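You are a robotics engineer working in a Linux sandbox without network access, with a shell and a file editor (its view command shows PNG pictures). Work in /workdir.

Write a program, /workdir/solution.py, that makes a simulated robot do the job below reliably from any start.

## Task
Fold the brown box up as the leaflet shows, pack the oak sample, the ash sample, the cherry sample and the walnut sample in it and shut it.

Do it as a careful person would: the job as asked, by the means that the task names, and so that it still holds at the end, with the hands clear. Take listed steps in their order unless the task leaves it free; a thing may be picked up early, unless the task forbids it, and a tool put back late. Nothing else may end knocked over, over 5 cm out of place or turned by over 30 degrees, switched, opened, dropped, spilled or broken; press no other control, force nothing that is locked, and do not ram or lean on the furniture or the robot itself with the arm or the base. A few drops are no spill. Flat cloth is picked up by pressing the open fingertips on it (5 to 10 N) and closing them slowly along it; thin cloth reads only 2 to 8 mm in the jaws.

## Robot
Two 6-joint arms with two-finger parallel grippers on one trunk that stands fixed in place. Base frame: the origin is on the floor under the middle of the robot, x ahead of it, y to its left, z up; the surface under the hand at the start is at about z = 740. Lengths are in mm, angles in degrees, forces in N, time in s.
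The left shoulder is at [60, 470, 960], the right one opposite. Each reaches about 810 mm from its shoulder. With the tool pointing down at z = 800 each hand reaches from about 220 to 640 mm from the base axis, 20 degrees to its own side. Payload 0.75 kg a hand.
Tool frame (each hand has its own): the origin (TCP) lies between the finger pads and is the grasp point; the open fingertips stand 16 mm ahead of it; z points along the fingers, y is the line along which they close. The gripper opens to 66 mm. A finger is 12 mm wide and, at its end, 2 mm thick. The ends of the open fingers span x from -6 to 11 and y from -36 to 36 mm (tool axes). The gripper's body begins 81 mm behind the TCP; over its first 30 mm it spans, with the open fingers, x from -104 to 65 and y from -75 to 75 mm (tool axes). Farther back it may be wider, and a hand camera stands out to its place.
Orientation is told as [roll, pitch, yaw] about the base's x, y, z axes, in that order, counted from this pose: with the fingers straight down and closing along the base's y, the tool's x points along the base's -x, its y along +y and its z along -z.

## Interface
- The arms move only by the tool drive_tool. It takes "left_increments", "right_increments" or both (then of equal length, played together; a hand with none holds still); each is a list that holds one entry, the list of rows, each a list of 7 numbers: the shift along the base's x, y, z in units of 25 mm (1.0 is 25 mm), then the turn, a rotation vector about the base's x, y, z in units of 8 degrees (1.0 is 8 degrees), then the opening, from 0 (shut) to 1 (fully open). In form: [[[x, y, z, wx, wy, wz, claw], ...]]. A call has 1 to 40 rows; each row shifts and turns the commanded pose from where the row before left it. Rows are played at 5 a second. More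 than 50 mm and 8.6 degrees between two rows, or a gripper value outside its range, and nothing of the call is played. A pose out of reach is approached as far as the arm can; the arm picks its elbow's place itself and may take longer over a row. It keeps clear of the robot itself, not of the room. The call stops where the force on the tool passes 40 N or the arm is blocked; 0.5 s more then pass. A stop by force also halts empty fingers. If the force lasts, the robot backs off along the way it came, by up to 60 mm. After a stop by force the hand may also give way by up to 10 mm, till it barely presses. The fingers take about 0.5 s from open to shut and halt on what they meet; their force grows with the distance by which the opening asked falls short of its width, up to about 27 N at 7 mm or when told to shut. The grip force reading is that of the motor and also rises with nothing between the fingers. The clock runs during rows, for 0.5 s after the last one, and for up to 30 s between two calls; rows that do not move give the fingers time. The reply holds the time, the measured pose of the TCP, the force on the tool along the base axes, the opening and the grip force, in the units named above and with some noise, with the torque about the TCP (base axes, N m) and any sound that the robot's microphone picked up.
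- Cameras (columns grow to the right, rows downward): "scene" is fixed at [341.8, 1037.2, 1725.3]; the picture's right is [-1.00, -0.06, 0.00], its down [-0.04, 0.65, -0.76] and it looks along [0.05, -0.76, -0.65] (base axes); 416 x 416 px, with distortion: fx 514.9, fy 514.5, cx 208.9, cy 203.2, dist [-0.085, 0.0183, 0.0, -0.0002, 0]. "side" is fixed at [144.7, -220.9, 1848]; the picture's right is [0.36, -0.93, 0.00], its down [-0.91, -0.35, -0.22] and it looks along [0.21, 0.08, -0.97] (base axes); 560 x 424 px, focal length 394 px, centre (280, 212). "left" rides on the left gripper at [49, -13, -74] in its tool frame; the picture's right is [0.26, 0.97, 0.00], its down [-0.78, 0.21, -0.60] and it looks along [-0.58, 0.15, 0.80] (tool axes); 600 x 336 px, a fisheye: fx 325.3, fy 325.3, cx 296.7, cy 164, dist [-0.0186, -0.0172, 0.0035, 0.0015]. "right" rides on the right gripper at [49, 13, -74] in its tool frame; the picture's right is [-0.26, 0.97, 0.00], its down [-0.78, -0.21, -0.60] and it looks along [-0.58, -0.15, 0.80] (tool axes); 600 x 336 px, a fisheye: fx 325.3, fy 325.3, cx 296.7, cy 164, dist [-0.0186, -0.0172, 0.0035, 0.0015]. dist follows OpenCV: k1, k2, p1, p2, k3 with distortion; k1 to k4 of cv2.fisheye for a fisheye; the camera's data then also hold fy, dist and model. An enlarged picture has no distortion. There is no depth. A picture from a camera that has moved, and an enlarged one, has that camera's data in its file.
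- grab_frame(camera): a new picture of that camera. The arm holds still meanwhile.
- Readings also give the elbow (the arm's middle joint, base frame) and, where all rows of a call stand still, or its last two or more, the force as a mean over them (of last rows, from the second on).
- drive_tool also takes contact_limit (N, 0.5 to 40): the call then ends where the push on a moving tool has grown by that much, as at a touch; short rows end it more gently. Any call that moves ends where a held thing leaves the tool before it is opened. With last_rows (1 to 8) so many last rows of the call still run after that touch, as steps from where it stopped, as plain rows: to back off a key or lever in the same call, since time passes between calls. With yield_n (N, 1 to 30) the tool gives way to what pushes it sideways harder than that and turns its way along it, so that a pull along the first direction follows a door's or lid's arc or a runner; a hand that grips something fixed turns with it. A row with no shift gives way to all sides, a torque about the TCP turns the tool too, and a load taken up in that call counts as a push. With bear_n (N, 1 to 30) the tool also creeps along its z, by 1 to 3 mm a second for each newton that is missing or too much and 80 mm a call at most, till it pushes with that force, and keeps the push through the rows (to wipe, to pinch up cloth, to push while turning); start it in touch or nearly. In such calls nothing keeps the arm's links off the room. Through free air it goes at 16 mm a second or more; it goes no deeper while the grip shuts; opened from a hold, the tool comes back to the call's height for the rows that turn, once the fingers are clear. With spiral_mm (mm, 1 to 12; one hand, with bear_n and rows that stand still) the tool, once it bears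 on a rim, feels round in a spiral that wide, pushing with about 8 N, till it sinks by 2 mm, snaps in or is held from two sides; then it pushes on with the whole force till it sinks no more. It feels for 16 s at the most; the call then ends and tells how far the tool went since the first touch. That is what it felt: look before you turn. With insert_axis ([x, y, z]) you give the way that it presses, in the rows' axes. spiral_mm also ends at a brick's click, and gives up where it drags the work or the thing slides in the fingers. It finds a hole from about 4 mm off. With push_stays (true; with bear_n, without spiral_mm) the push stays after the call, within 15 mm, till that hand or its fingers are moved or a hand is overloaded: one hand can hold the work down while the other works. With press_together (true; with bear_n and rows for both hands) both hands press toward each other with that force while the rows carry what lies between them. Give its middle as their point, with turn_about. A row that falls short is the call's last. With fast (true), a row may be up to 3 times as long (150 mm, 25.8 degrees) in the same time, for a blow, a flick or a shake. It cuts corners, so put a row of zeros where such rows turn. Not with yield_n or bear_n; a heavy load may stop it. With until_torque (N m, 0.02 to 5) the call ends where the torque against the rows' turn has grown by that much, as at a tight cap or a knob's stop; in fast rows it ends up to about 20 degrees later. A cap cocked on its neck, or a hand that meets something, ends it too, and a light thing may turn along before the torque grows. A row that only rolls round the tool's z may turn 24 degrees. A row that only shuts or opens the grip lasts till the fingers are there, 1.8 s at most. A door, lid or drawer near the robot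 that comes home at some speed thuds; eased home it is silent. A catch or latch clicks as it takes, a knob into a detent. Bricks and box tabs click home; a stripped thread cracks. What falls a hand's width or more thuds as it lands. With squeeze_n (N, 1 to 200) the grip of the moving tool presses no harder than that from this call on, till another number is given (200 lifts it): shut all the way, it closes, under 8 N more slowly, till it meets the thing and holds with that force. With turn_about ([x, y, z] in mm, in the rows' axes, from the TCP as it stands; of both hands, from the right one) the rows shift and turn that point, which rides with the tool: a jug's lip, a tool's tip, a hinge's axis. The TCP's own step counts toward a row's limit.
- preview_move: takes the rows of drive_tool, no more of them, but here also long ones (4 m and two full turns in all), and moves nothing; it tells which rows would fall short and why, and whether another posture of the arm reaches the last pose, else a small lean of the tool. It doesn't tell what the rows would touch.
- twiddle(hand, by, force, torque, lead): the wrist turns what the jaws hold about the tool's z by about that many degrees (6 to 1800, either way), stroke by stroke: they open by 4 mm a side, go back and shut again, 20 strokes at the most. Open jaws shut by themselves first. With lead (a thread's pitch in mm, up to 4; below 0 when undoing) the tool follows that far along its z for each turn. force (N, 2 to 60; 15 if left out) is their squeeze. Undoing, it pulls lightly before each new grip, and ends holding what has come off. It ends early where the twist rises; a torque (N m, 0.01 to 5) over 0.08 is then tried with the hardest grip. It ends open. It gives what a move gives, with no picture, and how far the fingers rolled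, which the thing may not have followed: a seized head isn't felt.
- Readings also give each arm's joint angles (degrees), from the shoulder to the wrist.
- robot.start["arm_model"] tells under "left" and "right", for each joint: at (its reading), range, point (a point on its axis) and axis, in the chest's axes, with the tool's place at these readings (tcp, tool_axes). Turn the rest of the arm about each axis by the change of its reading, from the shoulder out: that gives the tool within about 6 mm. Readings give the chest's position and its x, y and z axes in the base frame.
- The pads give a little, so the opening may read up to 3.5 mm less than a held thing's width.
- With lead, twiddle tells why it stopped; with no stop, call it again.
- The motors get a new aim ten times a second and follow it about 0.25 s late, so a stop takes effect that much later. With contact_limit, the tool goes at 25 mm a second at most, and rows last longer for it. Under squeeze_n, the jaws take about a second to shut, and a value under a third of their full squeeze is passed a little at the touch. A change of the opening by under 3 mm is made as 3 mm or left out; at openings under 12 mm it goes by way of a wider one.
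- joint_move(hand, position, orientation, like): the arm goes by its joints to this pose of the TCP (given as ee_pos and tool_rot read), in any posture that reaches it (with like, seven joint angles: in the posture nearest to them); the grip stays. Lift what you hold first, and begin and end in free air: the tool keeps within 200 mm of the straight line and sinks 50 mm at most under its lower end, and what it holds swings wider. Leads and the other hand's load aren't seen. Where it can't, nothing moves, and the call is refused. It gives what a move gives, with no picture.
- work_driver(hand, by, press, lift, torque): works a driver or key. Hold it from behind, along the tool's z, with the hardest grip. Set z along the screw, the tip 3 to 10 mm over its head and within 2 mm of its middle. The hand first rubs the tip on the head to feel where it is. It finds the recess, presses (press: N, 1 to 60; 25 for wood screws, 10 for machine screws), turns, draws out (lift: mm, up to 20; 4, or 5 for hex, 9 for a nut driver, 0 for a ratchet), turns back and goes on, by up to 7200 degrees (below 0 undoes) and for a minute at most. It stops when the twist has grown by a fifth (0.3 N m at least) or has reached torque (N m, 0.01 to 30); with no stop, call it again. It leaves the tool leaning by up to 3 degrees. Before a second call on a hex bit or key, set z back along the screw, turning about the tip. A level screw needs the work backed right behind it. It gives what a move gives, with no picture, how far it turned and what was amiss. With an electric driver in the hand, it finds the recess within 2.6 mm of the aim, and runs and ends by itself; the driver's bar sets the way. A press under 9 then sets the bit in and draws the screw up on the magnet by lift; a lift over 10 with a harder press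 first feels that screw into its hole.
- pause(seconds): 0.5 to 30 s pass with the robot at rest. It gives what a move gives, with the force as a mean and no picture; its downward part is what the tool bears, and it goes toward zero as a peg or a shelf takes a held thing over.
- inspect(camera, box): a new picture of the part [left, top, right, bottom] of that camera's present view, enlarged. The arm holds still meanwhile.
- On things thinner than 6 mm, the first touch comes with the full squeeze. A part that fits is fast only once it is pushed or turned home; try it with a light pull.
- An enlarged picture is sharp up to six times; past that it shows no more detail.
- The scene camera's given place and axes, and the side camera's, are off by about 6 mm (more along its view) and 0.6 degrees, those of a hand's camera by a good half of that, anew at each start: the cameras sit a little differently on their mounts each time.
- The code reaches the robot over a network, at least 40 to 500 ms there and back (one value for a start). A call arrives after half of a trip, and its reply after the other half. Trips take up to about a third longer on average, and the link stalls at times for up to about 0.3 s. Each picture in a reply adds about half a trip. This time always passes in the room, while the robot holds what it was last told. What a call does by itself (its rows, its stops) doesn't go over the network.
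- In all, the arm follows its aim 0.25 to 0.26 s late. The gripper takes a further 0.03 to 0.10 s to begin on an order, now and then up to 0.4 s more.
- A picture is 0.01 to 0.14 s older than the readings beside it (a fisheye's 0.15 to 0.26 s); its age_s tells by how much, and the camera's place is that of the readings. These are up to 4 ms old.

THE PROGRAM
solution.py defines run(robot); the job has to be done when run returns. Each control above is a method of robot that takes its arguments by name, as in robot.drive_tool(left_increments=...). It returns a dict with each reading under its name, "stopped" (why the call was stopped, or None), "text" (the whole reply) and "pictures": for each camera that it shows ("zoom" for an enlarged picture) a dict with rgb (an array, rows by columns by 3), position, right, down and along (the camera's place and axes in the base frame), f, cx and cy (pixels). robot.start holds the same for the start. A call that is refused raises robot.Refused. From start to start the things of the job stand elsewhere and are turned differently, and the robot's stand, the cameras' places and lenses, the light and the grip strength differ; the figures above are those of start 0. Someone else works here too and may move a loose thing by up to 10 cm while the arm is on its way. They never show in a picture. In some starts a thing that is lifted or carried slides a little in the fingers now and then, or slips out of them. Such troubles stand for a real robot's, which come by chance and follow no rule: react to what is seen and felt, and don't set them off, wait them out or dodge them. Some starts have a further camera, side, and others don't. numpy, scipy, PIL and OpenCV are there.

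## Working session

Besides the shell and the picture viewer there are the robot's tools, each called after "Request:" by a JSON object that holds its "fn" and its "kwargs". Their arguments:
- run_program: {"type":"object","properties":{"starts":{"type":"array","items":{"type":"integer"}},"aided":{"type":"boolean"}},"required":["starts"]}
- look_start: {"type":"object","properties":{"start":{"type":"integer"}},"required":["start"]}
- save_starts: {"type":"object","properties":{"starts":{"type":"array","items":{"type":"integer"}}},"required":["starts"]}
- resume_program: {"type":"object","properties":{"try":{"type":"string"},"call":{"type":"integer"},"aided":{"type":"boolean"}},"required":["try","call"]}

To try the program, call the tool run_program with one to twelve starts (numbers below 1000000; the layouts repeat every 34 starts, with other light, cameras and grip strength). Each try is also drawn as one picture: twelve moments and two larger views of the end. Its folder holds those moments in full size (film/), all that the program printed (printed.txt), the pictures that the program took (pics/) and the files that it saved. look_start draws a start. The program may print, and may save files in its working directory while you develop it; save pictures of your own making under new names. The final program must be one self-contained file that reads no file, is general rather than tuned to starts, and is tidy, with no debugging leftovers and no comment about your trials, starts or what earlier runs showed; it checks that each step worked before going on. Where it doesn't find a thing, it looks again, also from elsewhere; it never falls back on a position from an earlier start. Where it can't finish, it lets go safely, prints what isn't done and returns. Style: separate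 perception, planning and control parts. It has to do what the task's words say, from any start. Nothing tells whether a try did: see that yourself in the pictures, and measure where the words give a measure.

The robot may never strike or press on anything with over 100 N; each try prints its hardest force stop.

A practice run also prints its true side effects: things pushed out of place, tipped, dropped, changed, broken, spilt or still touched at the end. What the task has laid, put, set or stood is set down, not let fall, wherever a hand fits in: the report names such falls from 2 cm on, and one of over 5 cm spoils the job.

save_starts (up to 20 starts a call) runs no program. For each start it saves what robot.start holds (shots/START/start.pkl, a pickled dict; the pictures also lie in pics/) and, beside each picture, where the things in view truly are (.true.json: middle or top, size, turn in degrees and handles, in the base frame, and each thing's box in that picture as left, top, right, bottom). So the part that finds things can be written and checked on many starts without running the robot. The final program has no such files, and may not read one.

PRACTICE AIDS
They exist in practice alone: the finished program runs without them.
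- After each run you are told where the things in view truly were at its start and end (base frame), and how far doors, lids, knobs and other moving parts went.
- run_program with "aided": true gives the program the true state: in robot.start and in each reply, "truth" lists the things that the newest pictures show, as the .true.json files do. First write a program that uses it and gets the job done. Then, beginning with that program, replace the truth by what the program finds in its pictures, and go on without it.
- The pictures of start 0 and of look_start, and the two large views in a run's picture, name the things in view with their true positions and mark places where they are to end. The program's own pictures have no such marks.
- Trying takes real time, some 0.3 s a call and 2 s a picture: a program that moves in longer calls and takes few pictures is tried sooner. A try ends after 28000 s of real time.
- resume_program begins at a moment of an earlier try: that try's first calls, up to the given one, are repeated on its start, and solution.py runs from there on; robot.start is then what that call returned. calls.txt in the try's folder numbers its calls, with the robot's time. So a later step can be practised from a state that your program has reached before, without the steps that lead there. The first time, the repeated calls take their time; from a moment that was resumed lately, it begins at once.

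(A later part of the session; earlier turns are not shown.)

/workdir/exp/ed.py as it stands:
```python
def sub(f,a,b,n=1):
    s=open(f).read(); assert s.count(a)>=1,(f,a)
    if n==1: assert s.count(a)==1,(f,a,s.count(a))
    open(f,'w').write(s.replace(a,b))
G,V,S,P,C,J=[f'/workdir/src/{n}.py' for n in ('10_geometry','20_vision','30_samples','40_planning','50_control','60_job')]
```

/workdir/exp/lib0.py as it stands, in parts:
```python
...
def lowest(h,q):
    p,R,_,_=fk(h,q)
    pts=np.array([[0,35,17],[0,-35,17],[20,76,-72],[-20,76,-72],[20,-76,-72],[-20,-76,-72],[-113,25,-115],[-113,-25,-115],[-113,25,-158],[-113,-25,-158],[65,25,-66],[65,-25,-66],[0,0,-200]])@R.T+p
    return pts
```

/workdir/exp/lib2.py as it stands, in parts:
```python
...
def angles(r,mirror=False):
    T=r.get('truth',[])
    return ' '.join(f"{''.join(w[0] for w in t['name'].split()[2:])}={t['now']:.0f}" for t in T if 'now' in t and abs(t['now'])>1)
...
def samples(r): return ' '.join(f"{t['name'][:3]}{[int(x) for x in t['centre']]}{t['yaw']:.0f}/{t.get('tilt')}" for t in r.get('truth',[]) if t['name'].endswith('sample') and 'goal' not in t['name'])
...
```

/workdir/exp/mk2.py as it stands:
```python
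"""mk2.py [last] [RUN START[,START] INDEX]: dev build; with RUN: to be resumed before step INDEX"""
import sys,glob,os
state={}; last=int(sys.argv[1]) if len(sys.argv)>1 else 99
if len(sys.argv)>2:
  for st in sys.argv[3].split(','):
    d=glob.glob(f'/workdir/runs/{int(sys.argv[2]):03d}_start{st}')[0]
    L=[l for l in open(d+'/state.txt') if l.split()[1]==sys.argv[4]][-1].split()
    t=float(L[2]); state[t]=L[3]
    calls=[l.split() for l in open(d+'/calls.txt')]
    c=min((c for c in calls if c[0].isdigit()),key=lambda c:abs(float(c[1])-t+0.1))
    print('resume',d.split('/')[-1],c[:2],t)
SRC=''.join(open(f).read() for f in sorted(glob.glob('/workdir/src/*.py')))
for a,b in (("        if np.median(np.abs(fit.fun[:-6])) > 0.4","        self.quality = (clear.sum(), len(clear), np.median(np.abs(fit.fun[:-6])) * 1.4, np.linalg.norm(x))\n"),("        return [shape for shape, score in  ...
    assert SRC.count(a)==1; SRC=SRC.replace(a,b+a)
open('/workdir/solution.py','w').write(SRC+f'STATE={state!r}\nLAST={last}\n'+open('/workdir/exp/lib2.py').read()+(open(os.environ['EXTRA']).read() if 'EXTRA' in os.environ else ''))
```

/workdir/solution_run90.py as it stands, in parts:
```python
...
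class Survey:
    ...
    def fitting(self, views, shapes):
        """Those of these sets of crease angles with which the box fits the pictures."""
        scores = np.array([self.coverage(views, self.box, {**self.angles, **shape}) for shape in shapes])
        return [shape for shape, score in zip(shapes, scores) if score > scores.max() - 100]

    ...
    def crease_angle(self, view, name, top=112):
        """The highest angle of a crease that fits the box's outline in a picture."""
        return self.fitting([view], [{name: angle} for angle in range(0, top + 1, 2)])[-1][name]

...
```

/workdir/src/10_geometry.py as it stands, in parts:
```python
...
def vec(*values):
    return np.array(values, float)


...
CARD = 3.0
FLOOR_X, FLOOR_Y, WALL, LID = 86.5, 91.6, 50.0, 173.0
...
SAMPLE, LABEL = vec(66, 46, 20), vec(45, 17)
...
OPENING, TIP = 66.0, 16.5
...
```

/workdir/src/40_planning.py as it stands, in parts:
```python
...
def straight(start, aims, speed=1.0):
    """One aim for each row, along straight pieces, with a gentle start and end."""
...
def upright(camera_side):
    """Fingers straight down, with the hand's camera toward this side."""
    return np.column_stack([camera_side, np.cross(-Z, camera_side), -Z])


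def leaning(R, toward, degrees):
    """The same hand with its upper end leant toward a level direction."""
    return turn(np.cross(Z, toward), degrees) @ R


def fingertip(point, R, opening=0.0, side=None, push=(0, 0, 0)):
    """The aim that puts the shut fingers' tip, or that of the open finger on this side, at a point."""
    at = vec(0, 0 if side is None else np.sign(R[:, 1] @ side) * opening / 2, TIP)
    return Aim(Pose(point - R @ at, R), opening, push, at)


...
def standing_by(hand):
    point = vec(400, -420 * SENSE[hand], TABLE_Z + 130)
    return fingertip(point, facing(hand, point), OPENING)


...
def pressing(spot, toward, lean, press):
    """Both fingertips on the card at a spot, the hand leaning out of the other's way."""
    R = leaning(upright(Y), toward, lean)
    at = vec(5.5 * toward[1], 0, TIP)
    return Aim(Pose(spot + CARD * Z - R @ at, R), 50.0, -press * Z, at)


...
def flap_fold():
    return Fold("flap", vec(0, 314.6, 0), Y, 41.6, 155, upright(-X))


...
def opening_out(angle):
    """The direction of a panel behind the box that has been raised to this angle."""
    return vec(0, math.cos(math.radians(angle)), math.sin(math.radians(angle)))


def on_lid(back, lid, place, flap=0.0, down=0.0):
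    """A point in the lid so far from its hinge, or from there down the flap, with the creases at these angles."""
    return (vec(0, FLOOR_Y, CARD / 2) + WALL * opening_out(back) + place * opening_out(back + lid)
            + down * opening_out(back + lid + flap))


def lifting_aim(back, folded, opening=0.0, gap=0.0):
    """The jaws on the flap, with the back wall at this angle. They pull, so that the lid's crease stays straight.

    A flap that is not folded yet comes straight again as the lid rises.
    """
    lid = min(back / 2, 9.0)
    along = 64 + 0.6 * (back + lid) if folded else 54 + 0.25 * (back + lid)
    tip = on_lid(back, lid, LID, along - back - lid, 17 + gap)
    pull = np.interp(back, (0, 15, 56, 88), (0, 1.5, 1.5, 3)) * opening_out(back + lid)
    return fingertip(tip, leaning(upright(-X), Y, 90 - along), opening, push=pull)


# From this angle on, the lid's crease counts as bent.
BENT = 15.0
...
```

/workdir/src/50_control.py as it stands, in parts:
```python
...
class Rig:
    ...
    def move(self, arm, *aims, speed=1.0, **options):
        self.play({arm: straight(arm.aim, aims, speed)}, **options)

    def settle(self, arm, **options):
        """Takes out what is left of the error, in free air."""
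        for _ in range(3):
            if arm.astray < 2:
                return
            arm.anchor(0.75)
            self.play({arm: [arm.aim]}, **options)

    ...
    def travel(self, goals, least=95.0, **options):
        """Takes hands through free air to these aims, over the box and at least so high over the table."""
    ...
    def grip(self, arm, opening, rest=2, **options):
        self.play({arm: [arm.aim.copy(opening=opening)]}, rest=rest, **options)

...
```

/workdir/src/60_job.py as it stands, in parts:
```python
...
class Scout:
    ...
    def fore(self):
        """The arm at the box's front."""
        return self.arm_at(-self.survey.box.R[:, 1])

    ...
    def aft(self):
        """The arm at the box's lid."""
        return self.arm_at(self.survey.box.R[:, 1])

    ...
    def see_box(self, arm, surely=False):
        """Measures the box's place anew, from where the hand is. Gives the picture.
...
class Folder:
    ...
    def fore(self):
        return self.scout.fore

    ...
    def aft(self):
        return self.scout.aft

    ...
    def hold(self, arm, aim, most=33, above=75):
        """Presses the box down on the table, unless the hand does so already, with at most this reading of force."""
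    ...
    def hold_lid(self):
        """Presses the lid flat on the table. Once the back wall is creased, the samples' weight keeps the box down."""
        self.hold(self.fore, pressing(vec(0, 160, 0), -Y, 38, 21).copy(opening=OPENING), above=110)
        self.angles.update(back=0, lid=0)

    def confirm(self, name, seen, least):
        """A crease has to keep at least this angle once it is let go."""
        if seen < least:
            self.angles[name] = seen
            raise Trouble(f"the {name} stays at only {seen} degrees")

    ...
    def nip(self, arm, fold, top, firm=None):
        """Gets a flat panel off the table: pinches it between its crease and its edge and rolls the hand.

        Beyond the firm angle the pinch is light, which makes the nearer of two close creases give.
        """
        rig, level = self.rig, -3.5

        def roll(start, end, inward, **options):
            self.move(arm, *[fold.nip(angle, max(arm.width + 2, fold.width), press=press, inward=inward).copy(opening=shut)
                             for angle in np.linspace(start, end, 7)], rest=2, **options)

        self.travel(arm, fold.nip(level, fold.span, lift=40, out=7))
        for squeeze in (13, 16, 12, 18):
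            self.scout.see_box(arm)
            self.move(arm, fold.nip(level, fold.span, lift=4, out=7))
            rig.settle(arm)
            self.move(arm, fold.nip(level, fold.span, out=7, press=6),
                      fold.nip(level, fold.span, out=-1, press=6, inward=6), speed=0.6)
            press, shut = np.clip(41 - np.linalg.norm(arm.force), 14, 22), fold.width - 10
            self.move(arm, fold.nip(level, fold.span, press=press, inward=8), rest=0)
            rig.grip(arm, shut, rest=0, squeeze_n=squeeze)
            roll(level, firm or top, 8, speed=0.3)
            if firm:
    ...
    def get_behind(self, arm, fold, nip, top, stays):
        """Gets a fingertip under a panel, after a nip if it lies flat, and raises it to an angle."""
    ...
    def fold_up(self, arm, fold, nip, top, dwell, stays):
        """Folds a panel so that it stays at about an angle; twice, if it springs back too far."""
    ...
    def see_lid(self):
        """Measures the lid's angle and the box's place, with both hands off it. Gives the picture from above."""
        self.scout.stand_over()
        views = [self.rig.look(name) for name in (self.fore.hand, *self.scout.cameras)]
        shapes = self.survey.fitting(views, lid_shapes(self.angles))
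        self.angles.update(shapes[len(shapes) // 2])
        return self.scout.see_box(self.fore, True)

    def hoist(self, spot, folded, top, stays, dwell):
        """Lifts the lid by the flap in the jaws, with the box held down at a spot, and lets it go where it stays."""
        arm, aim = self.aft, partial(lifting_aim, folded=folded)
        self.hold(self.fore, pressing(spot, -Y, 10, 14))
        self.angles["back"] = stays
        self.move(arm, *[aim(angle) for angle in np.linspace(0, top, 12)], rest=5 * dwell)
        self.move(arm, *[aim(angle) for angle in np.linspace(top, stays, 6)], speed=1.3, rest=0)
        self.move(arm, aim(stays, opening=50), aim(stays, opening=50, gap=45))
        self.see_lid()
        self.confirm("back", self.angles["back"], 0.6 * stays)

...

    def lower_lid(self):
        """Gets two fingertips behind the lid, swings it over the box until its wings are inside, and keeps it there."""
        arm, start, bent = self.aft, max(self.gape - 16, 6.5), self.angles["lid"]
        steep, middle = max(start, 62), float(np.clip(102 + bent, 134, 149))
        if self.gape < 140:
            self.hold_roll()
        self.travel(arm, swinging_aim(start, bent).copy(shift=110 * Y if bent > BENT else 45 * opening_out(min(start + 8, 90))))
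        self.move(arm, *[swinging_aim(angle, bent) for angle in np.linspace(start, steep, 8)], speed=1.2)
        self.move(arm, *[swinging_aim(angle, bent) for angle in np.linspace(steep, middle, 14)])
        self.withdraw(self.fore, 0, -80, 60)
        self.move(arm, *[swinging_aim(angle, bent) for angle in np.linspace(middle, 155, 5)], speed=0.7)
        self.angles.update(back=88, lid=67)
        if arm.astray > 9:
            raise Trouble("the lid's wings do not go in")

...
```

```bash
cd /workdir; python3 - <<'E'
exec(open('exp/ed.py').read())
s=open(P).read()
a=s.index("def lifting_aim("); b=s.index("# From this angle on, the lid's crease")
s=s[:a]+'''def lifting_aim(back, opening=0.0, gap=0.0):
    """The jaws on the raised flap, with the back wall at this angle. They pull, so that the lid's crease stays straight."""
    lid = min(back / 2, 9.0)
    along = 64 + 0.6 * (back + lid)
    tip = on_lid(back, lid, LID, along - back - lid, 17 + gap)
    return fingertip(tip, leaning(upright(-X), Y, 90 - along), opening, push=min(back / 10, 1.5) * opening_out(back + lid))


def propping_aim(angle, push=1.0, gap=0.0):
    """The outer finger behind the top of the lid, with the back wall's and the lid's creases together at this angle."""
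    behind = opening_out(angle - 90)
    tip = on_lid(0.9 * angle, 0.1 * angle, LID) + CARD / 2 * behind + (gap - 20) * opening_out(max(angle, 60))
    return fingertip(tip, leaning(upright(-X), Y, 30), OPENING, Y, -push * behind)


'''+s[b:]
open(P,'w').write(s)
s=open(J).read()
a=s.index("    def hoist("); b=s.index("    def lower_lid(")
s=s[:a]+'''    def hoist(self, spot):
        """Stands the back wall and the lid up, with the box held down at a spot. Let go, they lean back half way.

        The jaws, shut on the flap, lift the lid; then they open and one finger pushes it on.
        """
        arm = self.aft
        self.hold(self.fore, pressing(spot, -Y, 10, 14))
        self.angles["back"] = 32
        self.move(arm, *[lifting_aim(angle) for angle in np.linspace(0, 56, 8)], rest=0)
        self.move(arm, propping_aim(66), speed=0.6, rest=0)
        self.move(arm, *[propping_aim(angle) for angle in np.linspace(66, 100, 6)], rest=20)
        self.move(arm, *[propping_aim(angle, 0) for angle in np.linspace(100, 30, 9)], propping_aim(30, 0, 70), speed=1.3)
        self.see_lid()
        self.confirm("back", self.gape, 14)

    def raise_back(self):
        """Folds the back wall up against the ears, with the flap as a handle."""
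        if self.gape < 14:
            self.rig.travel({self.aft: standing_by(self.aft.hand)})
            self.hold_lid()
            self.get_behind(self.aft, flap_fold(), 24, 60, 28)
            self.move(self.aft, lifting_aim(0), speed=0.6, rest=3, squeeze_n=200)
            self.hoist(vec(0, -45, 0))
        self.rig.travel({self.fore: standing_by(self.fore.hand)})

    def crease_lid(self, fold, top, dwell, stays):
        """Folds a wing or the flap, with the lid laid back on the table."""
        self.hold_lid()
        self.fold_up(self.aft, fold, 24, top, dwell, stays)

    def lift_lid(self):
        """Takes the lid off the table again; the box is held down by way of the samples."""
        rig, arm = self.rig, self.aft
        if self.gape < 14:
            self.hold_lid()
            self.travel(arm, lifting_aim(0, 40, 70))
            self.scout.see_box(arm)
            self.move(arm, lifting_aim(0, 40))
            rig.settle(arm)
            rig.grip(arm, 0, squeeze_n=200)
            self.hoist(vec(0, -32, SAMPLE[2]))

'''+s[b:]
open(J,'w').write(s)
sub(J,"""        for squeeze in (13, 16, 12, 18):
            self.scout.see_box(arm)
""","""        for slips, squeeze in enumerate((13, 16, 12, 18)):
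            view = self.scout.see_box(arm)
            if slips and self.survey.crease_angles(view, fold.name)[0] >= 12:
                return
""")
E
grep -n "def fitting" -A16 src/20_vision.py; grep -n "crease_angle" src/*.py; grep -n "def lid_shapes" -A12 src/*.py; grep -l "STOP" runs/08[6-9]_start479264/out.txt runs/08[6-9]_start585293/out.txt; grep -n "def slide" -A16 src/50_control.py
```

```text
283:    def fitting(self, views, shapes):
284-        """Those of these sets of crease angles with which the box fits the pictures."""
285-        scores = np.array([self.coverage(views, self.box, {**self.angles, **shape}) for shape in shapes])
286-        return [shape for shape, score in zip(shapes, scores) if score > scores.max() - 100]
287-
288-    def relocate(self, views, shapes):
289-        """Finds the box roughly where it may have moved far, and may have sprung into another of these shapes."""
290-        for _ in range(3 if shapes else 1):
291-            forms = [self.angles] + [{**self.angles, **shape} for shape in shapes and self.fitting(views, shapes)[:1]]
292-            guesses = [(box, angles) for angles in forms for box in (self.box, self.seek(views, angles))]
293-            box, angles = max(guesses, key=lambda guess: self.coverage(views, *guess))
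294-            self.angles.update(angles)
295-            self.unsettle(0, 0, box)
296-
297-    def crease_angle(self, view, name, top=112):
298-        """The highest angle of a crease that fits the box's outline in a picture."""
299-        return self.fitting([view], [{name: angle} for angle in range(0, top + 1, 2)])[-1][name]
src/20_vision.py:297:    def crease_angle(self, view, name, top=112):
src/60_job.py:410:            if slips and self.survey.crease_angles(view, fold.name)[0] >= 12:
src/60_job.py:460:            self.angles[fold.name] = seen = self.survey.crease_angle(self.scout.see_box(arm, True), fold.name)
src/60_job.py:491:            self.confirm(fold.name, self.survey.crease_angle(self.rig.look(arm.hand), fold.name), 72)
src/60_job.py:519:        self.confirm("top", self.survey.crease_angle(rig.look(arm.hand), "top"), 45)
src/60_job.py:696:            self.confirm(name, self.survey.crease_angle(view, name), 60)
src/10_geometry.py:125:def lid_shapes(angles):
src/10_geometry.py-126-    """What the lid of a box folded like this may look like when it is let go."""
src/10_geometry.py-127-    return [dict(back=back, lid=gape - back, flap=np.interp(gape, (155, 165), (min(angles.get("flap", 0), 56), 88)))
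src/10_geometry.py-128-            for gape in range(0, 181, 4) for back in [np.interp(gape, (0, 52, 106, 150), (0, 52, 52, 88))]]
src/10_geometry.py-129-
src/10_geometry.py-130-
src/10_geometry.py-131-def panel_poses(angles):
src/10_geometry.py-132-    """For each panel, the pose that takes its place on the flat blank to its place at these crease angles."""
src/10_geometry.py-133-    poses = {}
src/10_geometry.py-134-    for name, (parent, point, axis, _) in PANELS.items():
src/10_geometry.py-135-        if parent is None:
src/10_geometry.py-136-            poses[name] = Pose()
src/10_geometry.py-137-            continue
176:    def slide(self, ways, least=95.0):
177-        """Presses on a thing, going deeper until each hand feels it, and slides it along these aims. Tells whether it did."""
178-        self.travel({arm: aims[0].copy(push=(0, 0, 0), shift=14 * Z) for arm, aims in ways.items()}, least)
179-        free, light = {arm: arm.force[2] for arm in ways}, list(ways)
180-        for _ in range(6):
181-            self.play({arm: straight(arm.aim, [ways[arm][0].copy(push=ways[arm][0].push * Z)]) for arm in light})
182-            light = [arm for arm in light if arm.force[2] - free[arm] < 10]
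183-            ways = {arm: [aim.copy(shift=-2 * Z * (arm in light)) for aim in aims] for arm, aims in ways.items()}
184-            if not light:
185-                break
186-        felt = all(arm.force[2] - free[arm] > 3 for arm in light)
187-        if felt:
188-            self.play(ways, rest=2)
189-        self.play({arm: straight(arm.aim, [arm.aim.copy(push=(0, 0, 0), shift=up * Z) for up in (0, 30)], 1.5) for arm in ways})
190-        return felt
191-
192-    def grip(self, arm, opening, rest=2, **options):
grep: runs/08[6-9]_start479264/out.txt: No such file or directory
grep: runs/08[6-9]_start585293/out.txt: No such file or directory
```

```bash
cd /workdir; python3 - <<'E'
exec(open('exp/ed.py').read())
sub(V,'''    def crease_angle(self, view, name, top=112):
        """The highest angle of a crease that fits the box's outline in a picture."""
        return self.fitting([view], [{name: angle} for angle in range(0, top + 1, 2)])[-1][name]
''','''    def crease_angle(self, view, name, pick=max):
        """The highest angle of a crease that fits the box's outline in a picture, or the lowest."""
        return pick(shape[name] for shape in self.fitting([view], [{name: angle} for angle in range(0, 113, 2)]))
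''')
sub(J,"self.survey.crease_angles(view, fold.name)[0] >= 12","self.survey.crease_angle(view, fold.name, min) >= 12")
sub(J,"""        Beyond the firm angle the pinch is light, which makes the nearer of two close creases give.
""","""        Beyond the firm angle the pinch is light, which makes the nearer of two close creases give.
        If the edge slips from the finger, it is tried again, unless the panel is seen to be up all the same.
""")
E
timeout 500 python3 exp/dry2.py 0,17 0-24 | uniq | grep -v "sweep<\|nip" | cut -c1-200 | head -60
```

```text
layout 0
   moved [('oak', array([440., 340.]), array([456., 372.])), ('ash', array([ 272., -340.]), array([ 273., -390.]))]
    right_sides {'gap': 21}
    get_behind<fold_up {'gap': 22}
    lift<sweep {'gap': 25}
    get_behind<fold_up {'gap': 23}
    lift<sweep {'gap': 27}
    withdraw<fold_up {'gap': 25}
    lift_lid {'gap': 34}
    hoist<lift_lid {'gap': 31}
   time 926
layout 17
   moved [('ash', array([ 464., -336.]), array([ 496., -352.])), ('cherry', array([252., 208.]), array([420., 504.]))]
    right_sides {'gap': 27}
    get_behind<fold_up {'gap': 28}
    lift<sweep {'gap': 29}
    get_behind<fold_up {'gap': 28}
    lift<sweep {'gap': 28}
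    withdraw<fold_up {'gap': 30}
    hoist<lift_lid {'gap': 34}
   time 939
```

```bash
cd /workdir; python3 exp/mk2.py 24; grep -n "crease_angle" exp/*.py | cut -c1-160 | head
```

```text
exp/dry2.py:51:Survey.missing=lambda s,v:0; Survey.crease_angle=Survey.ear_angle=lambda s,*a:100
exp/margin.py:51:Survey.missing=lambda s,v:0; Survey.crease_angle=Survey.ear_angle=lambda s,*a:100
```

Request:
{"fn": "run_program", "kwargs": {"starts": [479264,585293,639579,623068,632052,892547,666262,306497,902367,905653,759574,859386], "aided": true}}

```text
start 479264: the program ran to its end; ended at 1036 s after 497 calls; force stops 0; side effects: none; picture: runs/093_start479264/film.png
truly, at the start (base frame, mm): brown box middle [342.0, -49.0, 741.0], turned 9.0 degrees; oak sample middle [439.0, 334.0, 750.0], turned 92.0 degrees; brown box inside top [342.0, -47.0, 743.0], turned 9.0 degrees; ash sample middle [270.0, -350.0, 750.0], turned 50.0 degrees; cherry sample middle [660.0, 391.0, 750.0], turned 11.0 degrees; walnut sample middle [548.0, -415.0, 750.0], turned -151.0 degrees; brown box inner wall middle [369.0, -220.0, 741.0], turned to 0.0 degrees (shut 90.0, open 0.0); brown box wall top middle [364.0, -192.0, 741.0], turned to -0.0 degrees (shut 90.0, open 0.0); brown box front wall middle [360.0, -164.0, 741.0], turned to -0.0 degrees (shut 90.0, open 0.0); brown box left front ear middle [250.0, -182.0, 741.0], turned to -0.0 degrees (shut 90.0, open 0.0); brown box right front ear middle [470.0, -148.0, 741.0], turned to -0.0 degrees (shut 90.0, open 0.0); brown box back wall middle [325.0, 66.0, 741.0], turned to -0.0 degrees (shut 90.0, open 0.0); brown box left back ear middle [214.0, 49.0, 741.0], turned to 0.0 degrees (shut 90.0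, open 0.0); brown box lid middle [308.0, 177.0, 741.0], turned to 0.0 degrees (shut 90.0, open 0.0); brown box left lid wing middle [207.0, 164.0, 741.0], turned to 0.0 degrees (shut 90.0, open 0.0); brown box left side middle [232.0, -66.0, 741.0], turned to 0.0 degrees (shut 90.0, open 0.0)
truly, at the end (base frame, mm): brown box middle [398.0, -59.0, 741.0], turned 5.0 degrees; oak sample middle [423.0, -10.0, 753.0], turned 95.0 degrees; brown box inside top [398.0, -57.0, 743.0], turned 5.0 degrees; ash sample middle [434.0, -89.0, 753.0], turned -86.0 degrees; cherry sample middle [361.0, -12.0, 753.0], turned -85.0 degrees; walnut sample middle [371.0, -98.0, 753.0], turned -85.0 degrees; brown box lid flap middle [370.0, 262.0, 785.0], turned to 56.9 degrees (shut 90.0, open 0.0); brown box right lid wing middle [456.0, 175.0, 774.0], turned to 102.2 degrees (shut 90.0, open 0.0); brown box lid middle [378.0, 168.0, 755.0], turned to 5.2 degrees (shut 90.0, open 0.0); brown box wall top middle [405.0, -147.0, 792.0], turned to 90.0 degrees (shut 90.0, open 0.0); brown box front wall middle [406.0, -151.0, 767.0], turned to 89.4 degrees (shut 90.0, open 0.0); brown box inner wall middle [405.0, -143.0, 767.0], turned to 89.2 degrees (shut 90.0, open 0.0); brown box left lid wing middle [300.0, 162.0, 774.0], turned to 101.2 degrees (shut 90.0, open 0.0); brown box left side middle [311.0, -67.0, 767.0], turned to 89.2 degrees (shut 90.0, open 0.0); brown box back wall middle [388.0, 57.0, 743.0], turned to 2.4 degrees (shut 90.0, open 0.0); brown box right side middle [484.0, -52.0, 767.0], turned to 89.2 degrees (shut 90.0, open 0.0)
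truly, parts that move: brown box inner wall turns from 90 (shut) to 0 (open) degrees: 0 at the start, -1.5 to 109 on the way, 89.2 at the end; brown box wall top turns from 90 (shut) to 0 (open) degrees: -0 at the start, -0 to 113.5 on the way, 90 at the end; brown box front wall turns from 90 (shut) to 0 (open) degrees: -0 at the start, -0.3 to 90.5 on the way, 89.4 at the end; brown box left front ear turns from 90 (shut) to 0 (open) degrees: -0 at the start, -40.7 to 141.4 on the way, 89.6 at the end; brown box right front ear turns from 90 (shut) to 0 (open) degrees: -0 at the start, -37 to 148.3 on the way, 89.6 at the end; brown box back wall turns from 90 (shut) to 0 (open) degrees: -0 at the start, -0.7 to 5.6 on the way, 2.4 at the end; brown box left back ear turns from 90 (shut) to 0 (open) degrees: 0 at the start, -40.6 to 153.6 on the way, 88.6 at the end; brown box lid turns from 90 (shut) to 0 (open) degrees: 0 at the start, -0.5 to 60.9 on the way, 5.2 at the end

start 585293: the program ran to its end; ended at 1041 s after 520 calls; force stops 0; side effects: none; picture: runs/093_start585293/film.png
truly, at the start (base frame, mm): brown box middle [338.0, -18.0, 741.0], turned 167.0 degrees; oak sample middle [486.0, 413.0, 750.0], turned 110.0 degrees; brown box inside top [337.0, -19.0, 743.0], turned 167.0 degrees; ash sample middle [461.0, -334.0, 750.0], turned -145.0 degrees; cherry sample middle [246.0, 212.0, 750.0], turned 1.0 degrees; walnut sample middle [447.0, -456.0, 750.0], turned 121.0 degrees; brown box front wall middle [363.0, 96.0, 741.0], turned to -0.0 degrees (shut 90.0, open 0.0); brown box wall top middle [370.0, 124.0, 741.0], turned to -0.0 degrees (shut 90.0, open 0.0); brown box inner wall middle [376.0, 151.0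, 741.0], turned to 0.0 degrees (shut 90.0, open 0.0); brown box right front ear middle [255.0, 122.0, 741.0], turned to -0.0 degrees (shut 90.0, open 0.0); brown box left lid wing middle [386.0, -266.0, 741.0], turned to 0.0 degrees (shut 90.0, open 0.0); brown box left front ear middle [472.0, 72.0, 741.0], turned to -0.0 degrees (shut 90.0, open 0.0); brown box right side middle [229.0, 7.0, 741.0], turned to 0.0 degrees (shut 90.0, open 0.0); brown box left back ear middle [421.0, -155.0, 741.0], turned to 0.0 degrees (shut 90.0, open 0.0); brown box lid middle [287.0, -240.0, 741.0], turned to 0.0 degrees (shut 90.0, open 0.0); brown box left side middle [447.0, -42.0, 741.0], turned to 0.0 degrees (shut 90.0, open 0.0)
truly, at the end (base frame, mm): brown box middle [387.0, 65.0, 741.0], turned 176.0 degrees; oak sample middle [423.0, 96.0, 753.0], turned 87.0 degrees; brown box inside top [387.0, 63.0, 743.0], turned 176.0 degrees; ash sample middle [415.0, 15.0, 753.0], turned -94.0 degrees; cherry sample middle [360.0, 98.0, 753.0], turned -93.0 degrees; walnut sample middle [354.0, 16.0, 753.0], turned -94.0 degrees; brown box lid flap middle [366.0, -256.0, 786.0], turned to 58.8 degrees (shut 90.0, open 0.0); brown box left lid wing middle [450.0, -168.0, 775.0], turned to 101.8 degrees (shut 90.0, open 0.0); brown box wall top middle [393.0, 153.0, 792.0], turned to 85.1 degrees (shut 90.0, open 0.0); brown box lid middle [372.0, -162.0, 755.0], turned to 5.9 degrees (shut 90.0, open 0.0); brown box front wall middle [393.0, 156.0, 767.0], turned to 89.4 degrees (shut 90.0, open 0.0); brown box inner wall middle [392.0, 149.0, 767.0], turned to 94.0 degrees (shut 90.0, open 0.0); brown box right lid wing middle [293.0, -158.0, 775.0], turned to 100.3 degrees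 (shut 90.0, open 0.0); brown box right side middle [300.0, 70.0, 767.0], turned to 88.9 degrees (shut 90.0, open 0.0); brown box left side middle [474.0, 59.0, 767.0], turned to 88.9 degrees (shut 90.0, open 0.0); brown box back wall middle [379.0, -52.0, 742.0], turned to 2.1 degrees (shut 90.0, open 0.0)
truly, parts that move: brown box front wall turns from 90 (shut) to 0 (open) degrees: -0 at the start, -0.2 to 90.5 on the way, 89.4 at the end; brown box wall top turns from 90 (shut) to 0 (open) degrees: -0 at the start, -0 to 112 on the way, 85.1 at the end; brown box inner wall turns from 90 (shut) to 0 (open) degrees: 0 at the start, 0 to 110.2 on the way, 94 at the end; brown box right front ear turns from 90 (shut) to 0 (open) degrees: -0 at the start, -28.8 to 139.8 on the way, 89.6 at the end; brown box left lid wing turns from 90 (shut) to 0 (open) degrees: 0 at the start, 0 to 172 on the way, 101.8 at the end; brown box left front ear turns from 90 (shut) to 0 (open) degrees: -0 at the start, -34.3 to 149.5 on the way, 89.6 at the end; brown box right side turns from 90 (shut) to 0 (open) degrees: 0 at the start, 0 to 147.1 on the way, 88.9 at the end; brown box left back ear turns from 90 (shut) to 0 (open) degrees: 0 at the start, -34.2 to 155.5 on the way, 89.6 at the end

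start 639579: the program ran to its end; ended at 1130 s after 505 calls; force stops 0; side effects: none; picture: runs/093_start639579/film.png
truly, at the start (base frame, mm): brown box middle [377.0, -136.0, 741.0], turned 24.0 degrees; oak sample middle [487.0, 379.0, 750.0], turned -68.0 degrees; brown box inside top [376.0, -134.0, 743.0], turned 24.0 degrees; ash sample middle [479.0, -383.0, 750.0], turned 66.0 degrees; cherry sample middle [328.0, 257.0, 750.0], turned 127.0 degrees; walnut sample middle [362.0, -437.0, 750.0], turned -137.0 degrees; brown box lid middle [284.0, 73.0, 741.0], turned to 0.0 degrees (shut 90.0, open 0.0); brown box back wall middle [329.0, -29.0, 741.0], turned to -0.0 degrees (shut 90.0, open 0.0); brown box right lid wing middle [375.0, 117.0, 741.0], turned to 0.0 degrees (shut 90.0, open 0.0); brown box right back ear middle [431.0, 16.0, 741.0], turned to 0.0 degrees (shut 90.0, open 0.0); brown box left lid wing middle [190.0, 34.0, 741.0], turned to 0.0 degrees (shut 90.0, open 0.0); brown box lid flap middle [240.0, 170.0, 741.0], turned to 0.0 degrees (shut 90.0, open 0.0); brown box left back ear middle [228.0, -75.0, 741.0], turned to 0.0 degrees (shut 90.0, open 0.0); brown box right side middle [479.0, -90.0, 741.0], turned to 0.0 degrees (shut 90.0, open 0.0); brown box left front ear middle [323.0, -289.0, 741.0], turned to -0.0 degrees (shut 90.0, open 0.0); brown box front wall middle [425.0, -242.0, 741.0], turned to -0.0 degrees (shut 90.0, open 0.0)
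truly, at the end (base frame, mm): brown box middle [389.0, -62.0, 741.0], turned 2.0 degrees; oak sample middle [417.0, -11.0, 753.0], turned -87.0 degrees; brown box inside top [389.0, -60.0, 743.0], turned 2.0 degrees; ash sample middle [421.0, -92.0, 753.0], turned 92.0 degrees; cherry sample middle [356.0, -13.0, 753.0], turned 93.0 degrees; walnut sample middle [359.0, -96.0, 753.0], turned -88.0 degrees; brown box lid flap middle [375.0, 258.0, 787.0], turned to 59.7 degrees (shut 90.0, open 0.0); brown box right lid wing middle [457.0, 169.0, 775.0], turned to 102.5 degrees (shut 90.0, open 0.0); brown box wall top middle [393.0, -151.0, 792.0], turned to 89.8 degrees (shut 90.0, open 0.0); brown box lid middle [379.0, 165.0, 756.0], turned to 4.8 degrees (shut 90.0, open 0.0); brown box front wall middle [393.0, -154.0, 767.0], turned to 89.4 degrees (shut 90.0, open 0.0); brown box left lid wing middle [302.0, 162.0, 776.0], turned to 102.1 degrees (shut 90.0, open 0.0); brown box inner wall middle [393.0, -147.0, 767.0], turned to 89.4 degrees (shut 90.0, open 0.0); brown box left side middle [302.0, -66.0, 767.0], turned to 89.2 degrees (shut 90.0, open 0.0); brown box right side middle [476.0, -59.0, 767.0], turned to 89.2 degrees (shut 90.0, open 0.0); brown box back wall middle [384.0, 54.0, 743.0], turned to 3.1 degrees (shut 90.0, open 0.0)
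truly, parts that move: brown box lid turns from 90 (shut) to 0 (open) degrees: 0 at the start, -0.5 to 56.9 on the way, 4.8 at the end; brown box back wall turns from 90 (shut) to 0 (open) degrees: -0 at the start, -0.2 to 6.4 on the way, 3.1 at the end; brown box right lid wing turns from 90 (shut) to 0 (open) degrees: 0 at the start, 0 to 172 on the way, 102.5 at the end; brown box right back ear turns from 90 (shut) to 0 (open) degrees: 0 at the start, -18.5 to 153.9 on the way, 89.1 at the end; brown box left lid wing turns from 90 (shut) to 0 (open) degrees: 0 at the start, 0 to 172 on the way, 102.1 at the end; brown box lid flap turns from 90 (shut) to 0 (open) degrees: 0 at the start, 0 to 106.9 on the way, 59.7 at the end; brown box left back ear turns from 90 (shut) to 0 (open) degrees: 0 at the start, -27.3 to 153.5 on the way, 88.9 at the end; brown box right side turns from 90 (shut) to 0 (open) degrees: 0 at the start, 0 to 142.9 on the way, 89.2 at the end

start 623068: the program ran to its end; ended at 1000 s after 488 calls; force stops 0; side effects: none; picture: runs/093_start623068/film.png
truly, at the start (base frame, mm): brown box middle [425.0, 43.0, 741.0], turned -176.0 degrees; oak sample middle [490.0, 362.0, 750.0], turned -153.0 degrees; brown box inside top [425.0, 41.0, 743.0], turned -176.0 degrees; ash sample middle [432.0, -440.0, 750.0], turned -91.0 degrees; cherry sample middle [378.0, 518.0, 750.0], turned 39.0 degrees; walnut sample middle [648.0, -359.0, 750.0], turned -98.0 degrees; brown box right back ear middle [322.0, -82.0, 741.0], turned to 0.0 degrees (shut 90.0, open 0.0); brown box right lid wing middle [341.0, -196.0, 741.0], turned to 0.0 degrees (shut 90.0, open 0.0); brown box lid middle [442.0, -185.0,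 741.0], turned to 0.0 degrees (shut 90.0, open 0.0); brown box back wall middle [434.0, -74.0, 741.0], turned to -0.0 degrees (shut 90.0, open 0.0); brown box right front ear middle [305.0, 151.0, 741.0], turned to -0.0 degrees (shut 90.0, open 0.0); brown box right side middle [313.0, 34.0, 741.0], turned to 0.0 degrees (shut 90.0, open 0.0); brown box front wall middle [416.0, 159.0, 741.0], turned to -0.0 degrees (shut 90.0, open 0.0); brown box wall top middle [414.0, 187.0, 741.0], turned to -0.0 degrees (shut 90.0, open 0.0); brown box inner wall middle [411.0, 215.0, 741.0], turned to 0.0 degrees (shut 90.0, open 0.0); brown box lid flap middle [450.0, -292.0, 741.0], turned to 0.0 degrees (shut 90.0, open 0.0)
truly, at the end (base frame, mm): brown box middle [400.0, 54.0, 741.0], turned -180.0 degrees; oak sample middle [433.0, 90.0, 753.0], turned 91.0 degrees; brown box inside top [400.0, 53.0, 743.0], turned -180.0 degrees; ash sample middle [431.0, 5.0, 753.0], turned -90.0 degrees; cherry sample middle [370.0, 88.0, 753.0], turned -90.0 degrees; walnut sample middle [369.0, 3.0, 753.0], turned -90.0 degrees; brown box lid flap middle [401.0, -267.0, 786.0], turned to 57.6 degrees (shut 90.0, open 0.0); brown box lid middle [401.0, -173.0, 755.0], turned to 5.2 degrees (shut 90.0, open 0.0); brown box left lid wing middle [478.0, -174.0, 775.0], turned to 102.2 degrees (shut 90.0, open 0.0); brown box right lid wing middle [322.0, -174.0, 775.0], turned to 100.9 degrees (shut 90.0, open 0.0); brown box wall top middle [400.0, 143.0, 792.0], turned to 83.1 degrees (shut 90.0, open 0.0); brown box front wall middle [400.0, 146.0, 767.0], turned to 89.5 degrees (shut 90.0, open 0.0); brown box inner wall middle [400.0, 139.0, 768.0], turned to 96.0 degrees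 (shut 90.0, open 0.0); brown box back wall middle [401.0, -63.0, 743.0], turned to 2.5 degrees (shut 90.0, open 0.0); brown box left side middle [487.0, 54.0, 767.0], turned to 89.7 degrees (shut 90.0, open 0.0); brown box right side middle [313.0, 54.0, 767.0], turned to 88.8 degrees (shut 90.0, open 0.0)
truly, parts that move: brown box right back ear turns from 90 (shut) to 0 (open) degrees: 0 at the start, -25.4 to 151.7 on the way, 87.5 at the end; brown box right lid wing turns from 90 (shut) to 0 (open) degrees: 0 at the start, 0 to 170.4 on the way, 100.9 at the end; brown box lid turns from 90 (shut) to 0 (open) degrees: 0 at the start, -0.4 to 57.9 on the way, 5.2 at the end; brown box back wall turns from 90 (shut) to 0 (open) degrees: -0 at the start, -0.5 to 6.6 on the way, 2.5 at the end; brown box right front ear turns from 90 (shut) to 0 (open) degrees: -0 at the start, -25.4 to 139.4 on the way, 89.6 at the end; brown box right side turns from 90 (shut) to 0 (open) degrees: 0 at the start, 0 to 145.4 on the way, 88.8 at the end; brown box front wall turns from 90 (shut) to 0 (open) degrees: -0 at the start, -0.2 to 90.5 on the way, 89.5 at the end; brown box wall top turns from 90 (shut) to 0 (open) degrees: -0 at the start, -0 to 108.8 on the way, 83.1 at the end

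start 632052: the program ran to its end; ended at 1030 s after 517 calls; force stops 0; side effects: none; picture: runs/093_start632052/film.png
truly, at the start (base frame, mm): brown box middle [336.0, -14.0, 741.0], turned 28.0 degrees; oak sample middle [389.0, 420.0, 750.0], turned -113.0 degrees; brown box inside top [336.0, -13.0, 743.0], turned 28.0 degrees; ash sample middle [401.0, -345.0, 750.0], turned 4.0 degrees; cherry sample middle [426.0, 293.0, 750.0], turned -124.0 degrees; walnut sample middle [609.0, -286.0, 750.0], turned -19.0 degrees; brown box right back ear middle [379.0, 141.0, 741.0], turned to 0.0 degrees (shut 90.0, open 0.0); brown box right lid wing middle [316.0, 238.0, 741.0], turned to 0.0 degrees (shut 90.0, open 0.0); brown box back wall middle [281.0, 89.0, 741.0], turned to -0.0 degrees (shut 90.0, open 0.0); brown box right side middle [435.0, 39.0, 741.0], turned to 0.0 degrees (shut 90.0, open 0.0); brown box lid middle [228.0, 187.0, 741.0], turned to 0.0 degrees (shut 90.0, open 0.0); brown box inner wall middle [418.0, -166.0, 741.0], turned to 0.0 degrees (shut 90.0, open 0.0); brown box wall top middle [405.0, -142.0, 741.0], turned to -0.0 degrees (shut 90.0, open 0.0); brown box left front ear middle [294.0, -170.0, 741.0], turned to -0.0 degrees (shut 90.0, open 0.0); brown box front wall middle [392.0, -117.0, 741.0], turned to -0.0 degrees (shut 90.0, open 0.0); brown box lid flap middle [177.0, 281.0, 741.0], turned to 0.0 degrees (shut 90.0, open 0.0)
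truly, at the end (base frame, mm): brown box middle [395.0, -65.0, 741.0], turned 3.0 degrees; oak sample middle [423.0, -12.0, 753.0], turned 94.0 degrees; brown box inside top [394.0, -63.0, 743.0], turned 3.0 degrees; ash sample middle [428.0, -100.0, 753.0], turned 93.0 degrees; cherry sample middle [360.0, -16.0, 753.0], turned 93.0 degrees; walnut sample middle [366.0, -98.0, 753.0], turned 93.0 degrees; brown box lid flap middle [377.0, 256.0, 785.0], turned to 58.2 degrees (shut 90.0, open 0.0); brown box right lid wing middle [460.0, 168.0, 774.0], turned to 102.2 degrees (shut 90.0, open 0.0); brown box wall top middle [399.0, -153.0, 792.0], turned to 81.4 degrees (shut 90.0, open 0.0); brown box lid middle [382.0, 163.0, 755.0], turned to 5.7 degrees (shut 90.0, open 0.0); brown box front wall middle [399.0, -156.0, 767.0], turned to 89.5 degrees (shut 90.0, open 0.0); brown box left lid wing middle [304.0, 159.0, 774.0], turned to 101.8 degrees (shut 90.0, open 0.0); brown box inner wall middle [399.0, -149.0, 768.0], turned to 97.7 degrees (shut 90.0, open 0.0); brown box left side middle [308.0, -69.0, 767.0], turned to 88.8 degrees (shut 90.0, open 0.0); brown box right side middle [480.0, -60.0, 767.0], turned to 91.0 degrees (shut 90.0, open 0.0); brown box back wall middle [388.0, 52.0, 742.0], turned to 1.9 degrees (shut 90.0, open 0.0)
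truly, parts that move: brown box right back ear turns from 90 (shut) to 0 (open) degrees: 0 at the start, -26.2 to 157.6 on the way, 90.3 at the end; brown box right lid wing turns from 90 (shut) to 0 (open) degrees: 0 at the start, -0.1 to 172 on the way, 102.2 at the end; brown box back wall turns from 90 (shut) to 0 (open) degrees: -0 at the start, -0.9 to 6.5 on the way, 1.9 at the end; brown box right side turns from 90 (shut) to 0 (open) degrees: 0 at the start, 0 to 145.7 on the way, 91 at the end; brown box lid turns from 90 (shut) to 0 (open) degrees: 0 at the start, -0.4 to 58 on the way, 5.7 at the end; brown box inner wall turns from 90 (shut) to 0 (open) degrees: 0 at the start, -1.5 to 112 on the way, 97.7 at the end; brown box wall top turns from 90 (shut) to 0 (open) degrees: -0 at the start, -0 to 107.9 on the way, 81.4 at the end; brown box left front ear turns from 90 (shut) to 0 (open) degrees: -0 at the start, -23.3 to 136 on the way, 89.6 at the end

start 892547: the program ran to its end; ended at 1110 s after 549 calls; force stops 0; side effects: none; picture: runs/093_start892547/film.png
truly, at the start (base frame, mm): brown box middle [474.0, -86.0, 741.0], turned 23.0 degrees; oak sample middle [425.0, 358.0, 750.0], turned -84.0 degrees; brown box inside top [474.0, -84.0, 743.0], turned 23.0 degrees; ash sample middle [641.0, -370.0, 750.0], turned 140.0 degrees; cherry sample middle [611.0, 168.0, 750.0], turned 174.0 degrees; walnut sample middle [272.0, -443.0, 750.0], turned 115.0 degrees; brown box left lid wing middle [290.0, 87.0, 741.0], turned to 0.0 degrees (shut 90.0, open 0.0); brown box left front ear middle [418.0, -238.0, 741.0], turned to -0.0 degrees (shut 90.0, open 0.0); brown box left back ear middle [326.0, -23.0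, 741.0], turned to 0.0 degrees (shut 90.0, open 0.0); brown box lid middle [385.0, 124.0, 741.0], turned to 0.0 degrees (shut 90.0, open 0.0); brown box left side middle [372.0, -130.0, 741.0], turned to 0.0 degrees (shut 90.0, open 0.0); brown box back wall middle [428.0, 22.0, 741.0], turned to -0.0 degrees (shut 90.0, open 0.0); brown box lid flap middle [343.0, 222.0, 741.0], turned to 0.0 degrees (shut 90.0, open 0.0); brown box front wall middle [520.0, -193.0, 741.0], turned to -0.0 degrees (shut 90.0, open 0.0); brown box wall top middle [532.0, -219.0, 741.0], turned to -0.0 degrees (shut 90.0, open 0.0); brown box inner wall middle [543.0, -245.0, 741.0], turned to 0.0 degrees (shut 90.0, open 0.0)
truly, at the end (base frame, mm): brown box middle [404.0, -67.0, 741.0], turned 2.0 degrees; oak sample middle [435.0, -20.0, 753.0], turned -88.0 degrees; brown box inside top [404.0, -65.0, 743.0], turned 2.0 degrees; ash sample middle [440.0, -98.0, 753.0], turned -89.0 degrees; cherry sample middle [373.0, -18.0, 753.0], turned 92.0 degrees; walnut sample middle [377.0, -97.0, 753.0], turned 92.0 degrees; brown box lid flap middle [393.0, 255.0, 785.0], turned to 57.3 degrees (shut 90.0, open 0.0); brown box wall top middle [407.0, -156.0, 792.0], turned to 89.7 degrees (shut 90.0, open 0.0); brown box right lid wing middle [474.0, 164.0, 774.0], turned to 101.1 degrees (shut 90.0, open 0.0); brown box lid middle [396.0, 160.0, 755.0], turned to 5.0 degrees (shut 90.0, open 0.0); brown box front wall middle [407.0, -159.0, 767.0], turned to 89.4 degrees (shut 90.0, open 0.0); brown box left lid wing middle [318.0, 158.0, 774.0], turned to 101.0 degrees (shut 90.0, open 0.0); brown box inner wall middle [407.0, -152.0, 767.0], turned to 89.5 degrees (shut 90.0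, open 0.0); brown box left side middle [317.0, -70.0, 767.0], turned to 89.2 degrees (shut 90.0, open 0.0); brown box right side middle [491.0, -64.0, 767.0], turned to 89.2 degrees (shut 90.0, open 0.0); brown box back wall middle [400.0, 50.0, 743.0], turned to 2.5 degrees (shut 90.0, open 0.0)
truly, parts that move: brown box left lid wing turns from 90 (shut) to 0 (open) degrees: 0 at the start, 0 to 170.6 on the way, 101 at the end; brown box left front ear turns from 90 (shut) to 0 (open) degrees: -0 at the start, -36.3 to 142.9 on the way, 89.6 at the end; brown box left back ear turns from 90 (shut) to 0 (open) degrees: 0 at the start, -36.2 to 152.4 on the way, 88 at the end; brown box lid turns from 90 (shut) to 0 (open) degrees: 0 at the start, -0.6 to 55.4 on the way, 5 at the end; brown box left side turns from 90 (shut) to 0 (open) degrees: 0 at the start, 0 to 148.8 on the way, 89.2 at the end; brown box back wall turns from 90 (shut) to 0 (open) degrees: -0 at the start, -0.6 to 42.8 on the way, 2.5 at the end; brown box lid flap turns from 90 (shut) to 0 (open) degrees: 0 at the start, 0 to 103.5 on the way, 57.3 at the end; brown box front wall turns from 90 (shut) to 0 (open) degrees: -0 at the start, -0.2 to 90.5 on the way, 89.4 at the end

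start 666262: the program ran to its end; ended at 1118 s after 523 calls; force stops 0; side effects: none; picture: runs/093_start666262/film.png
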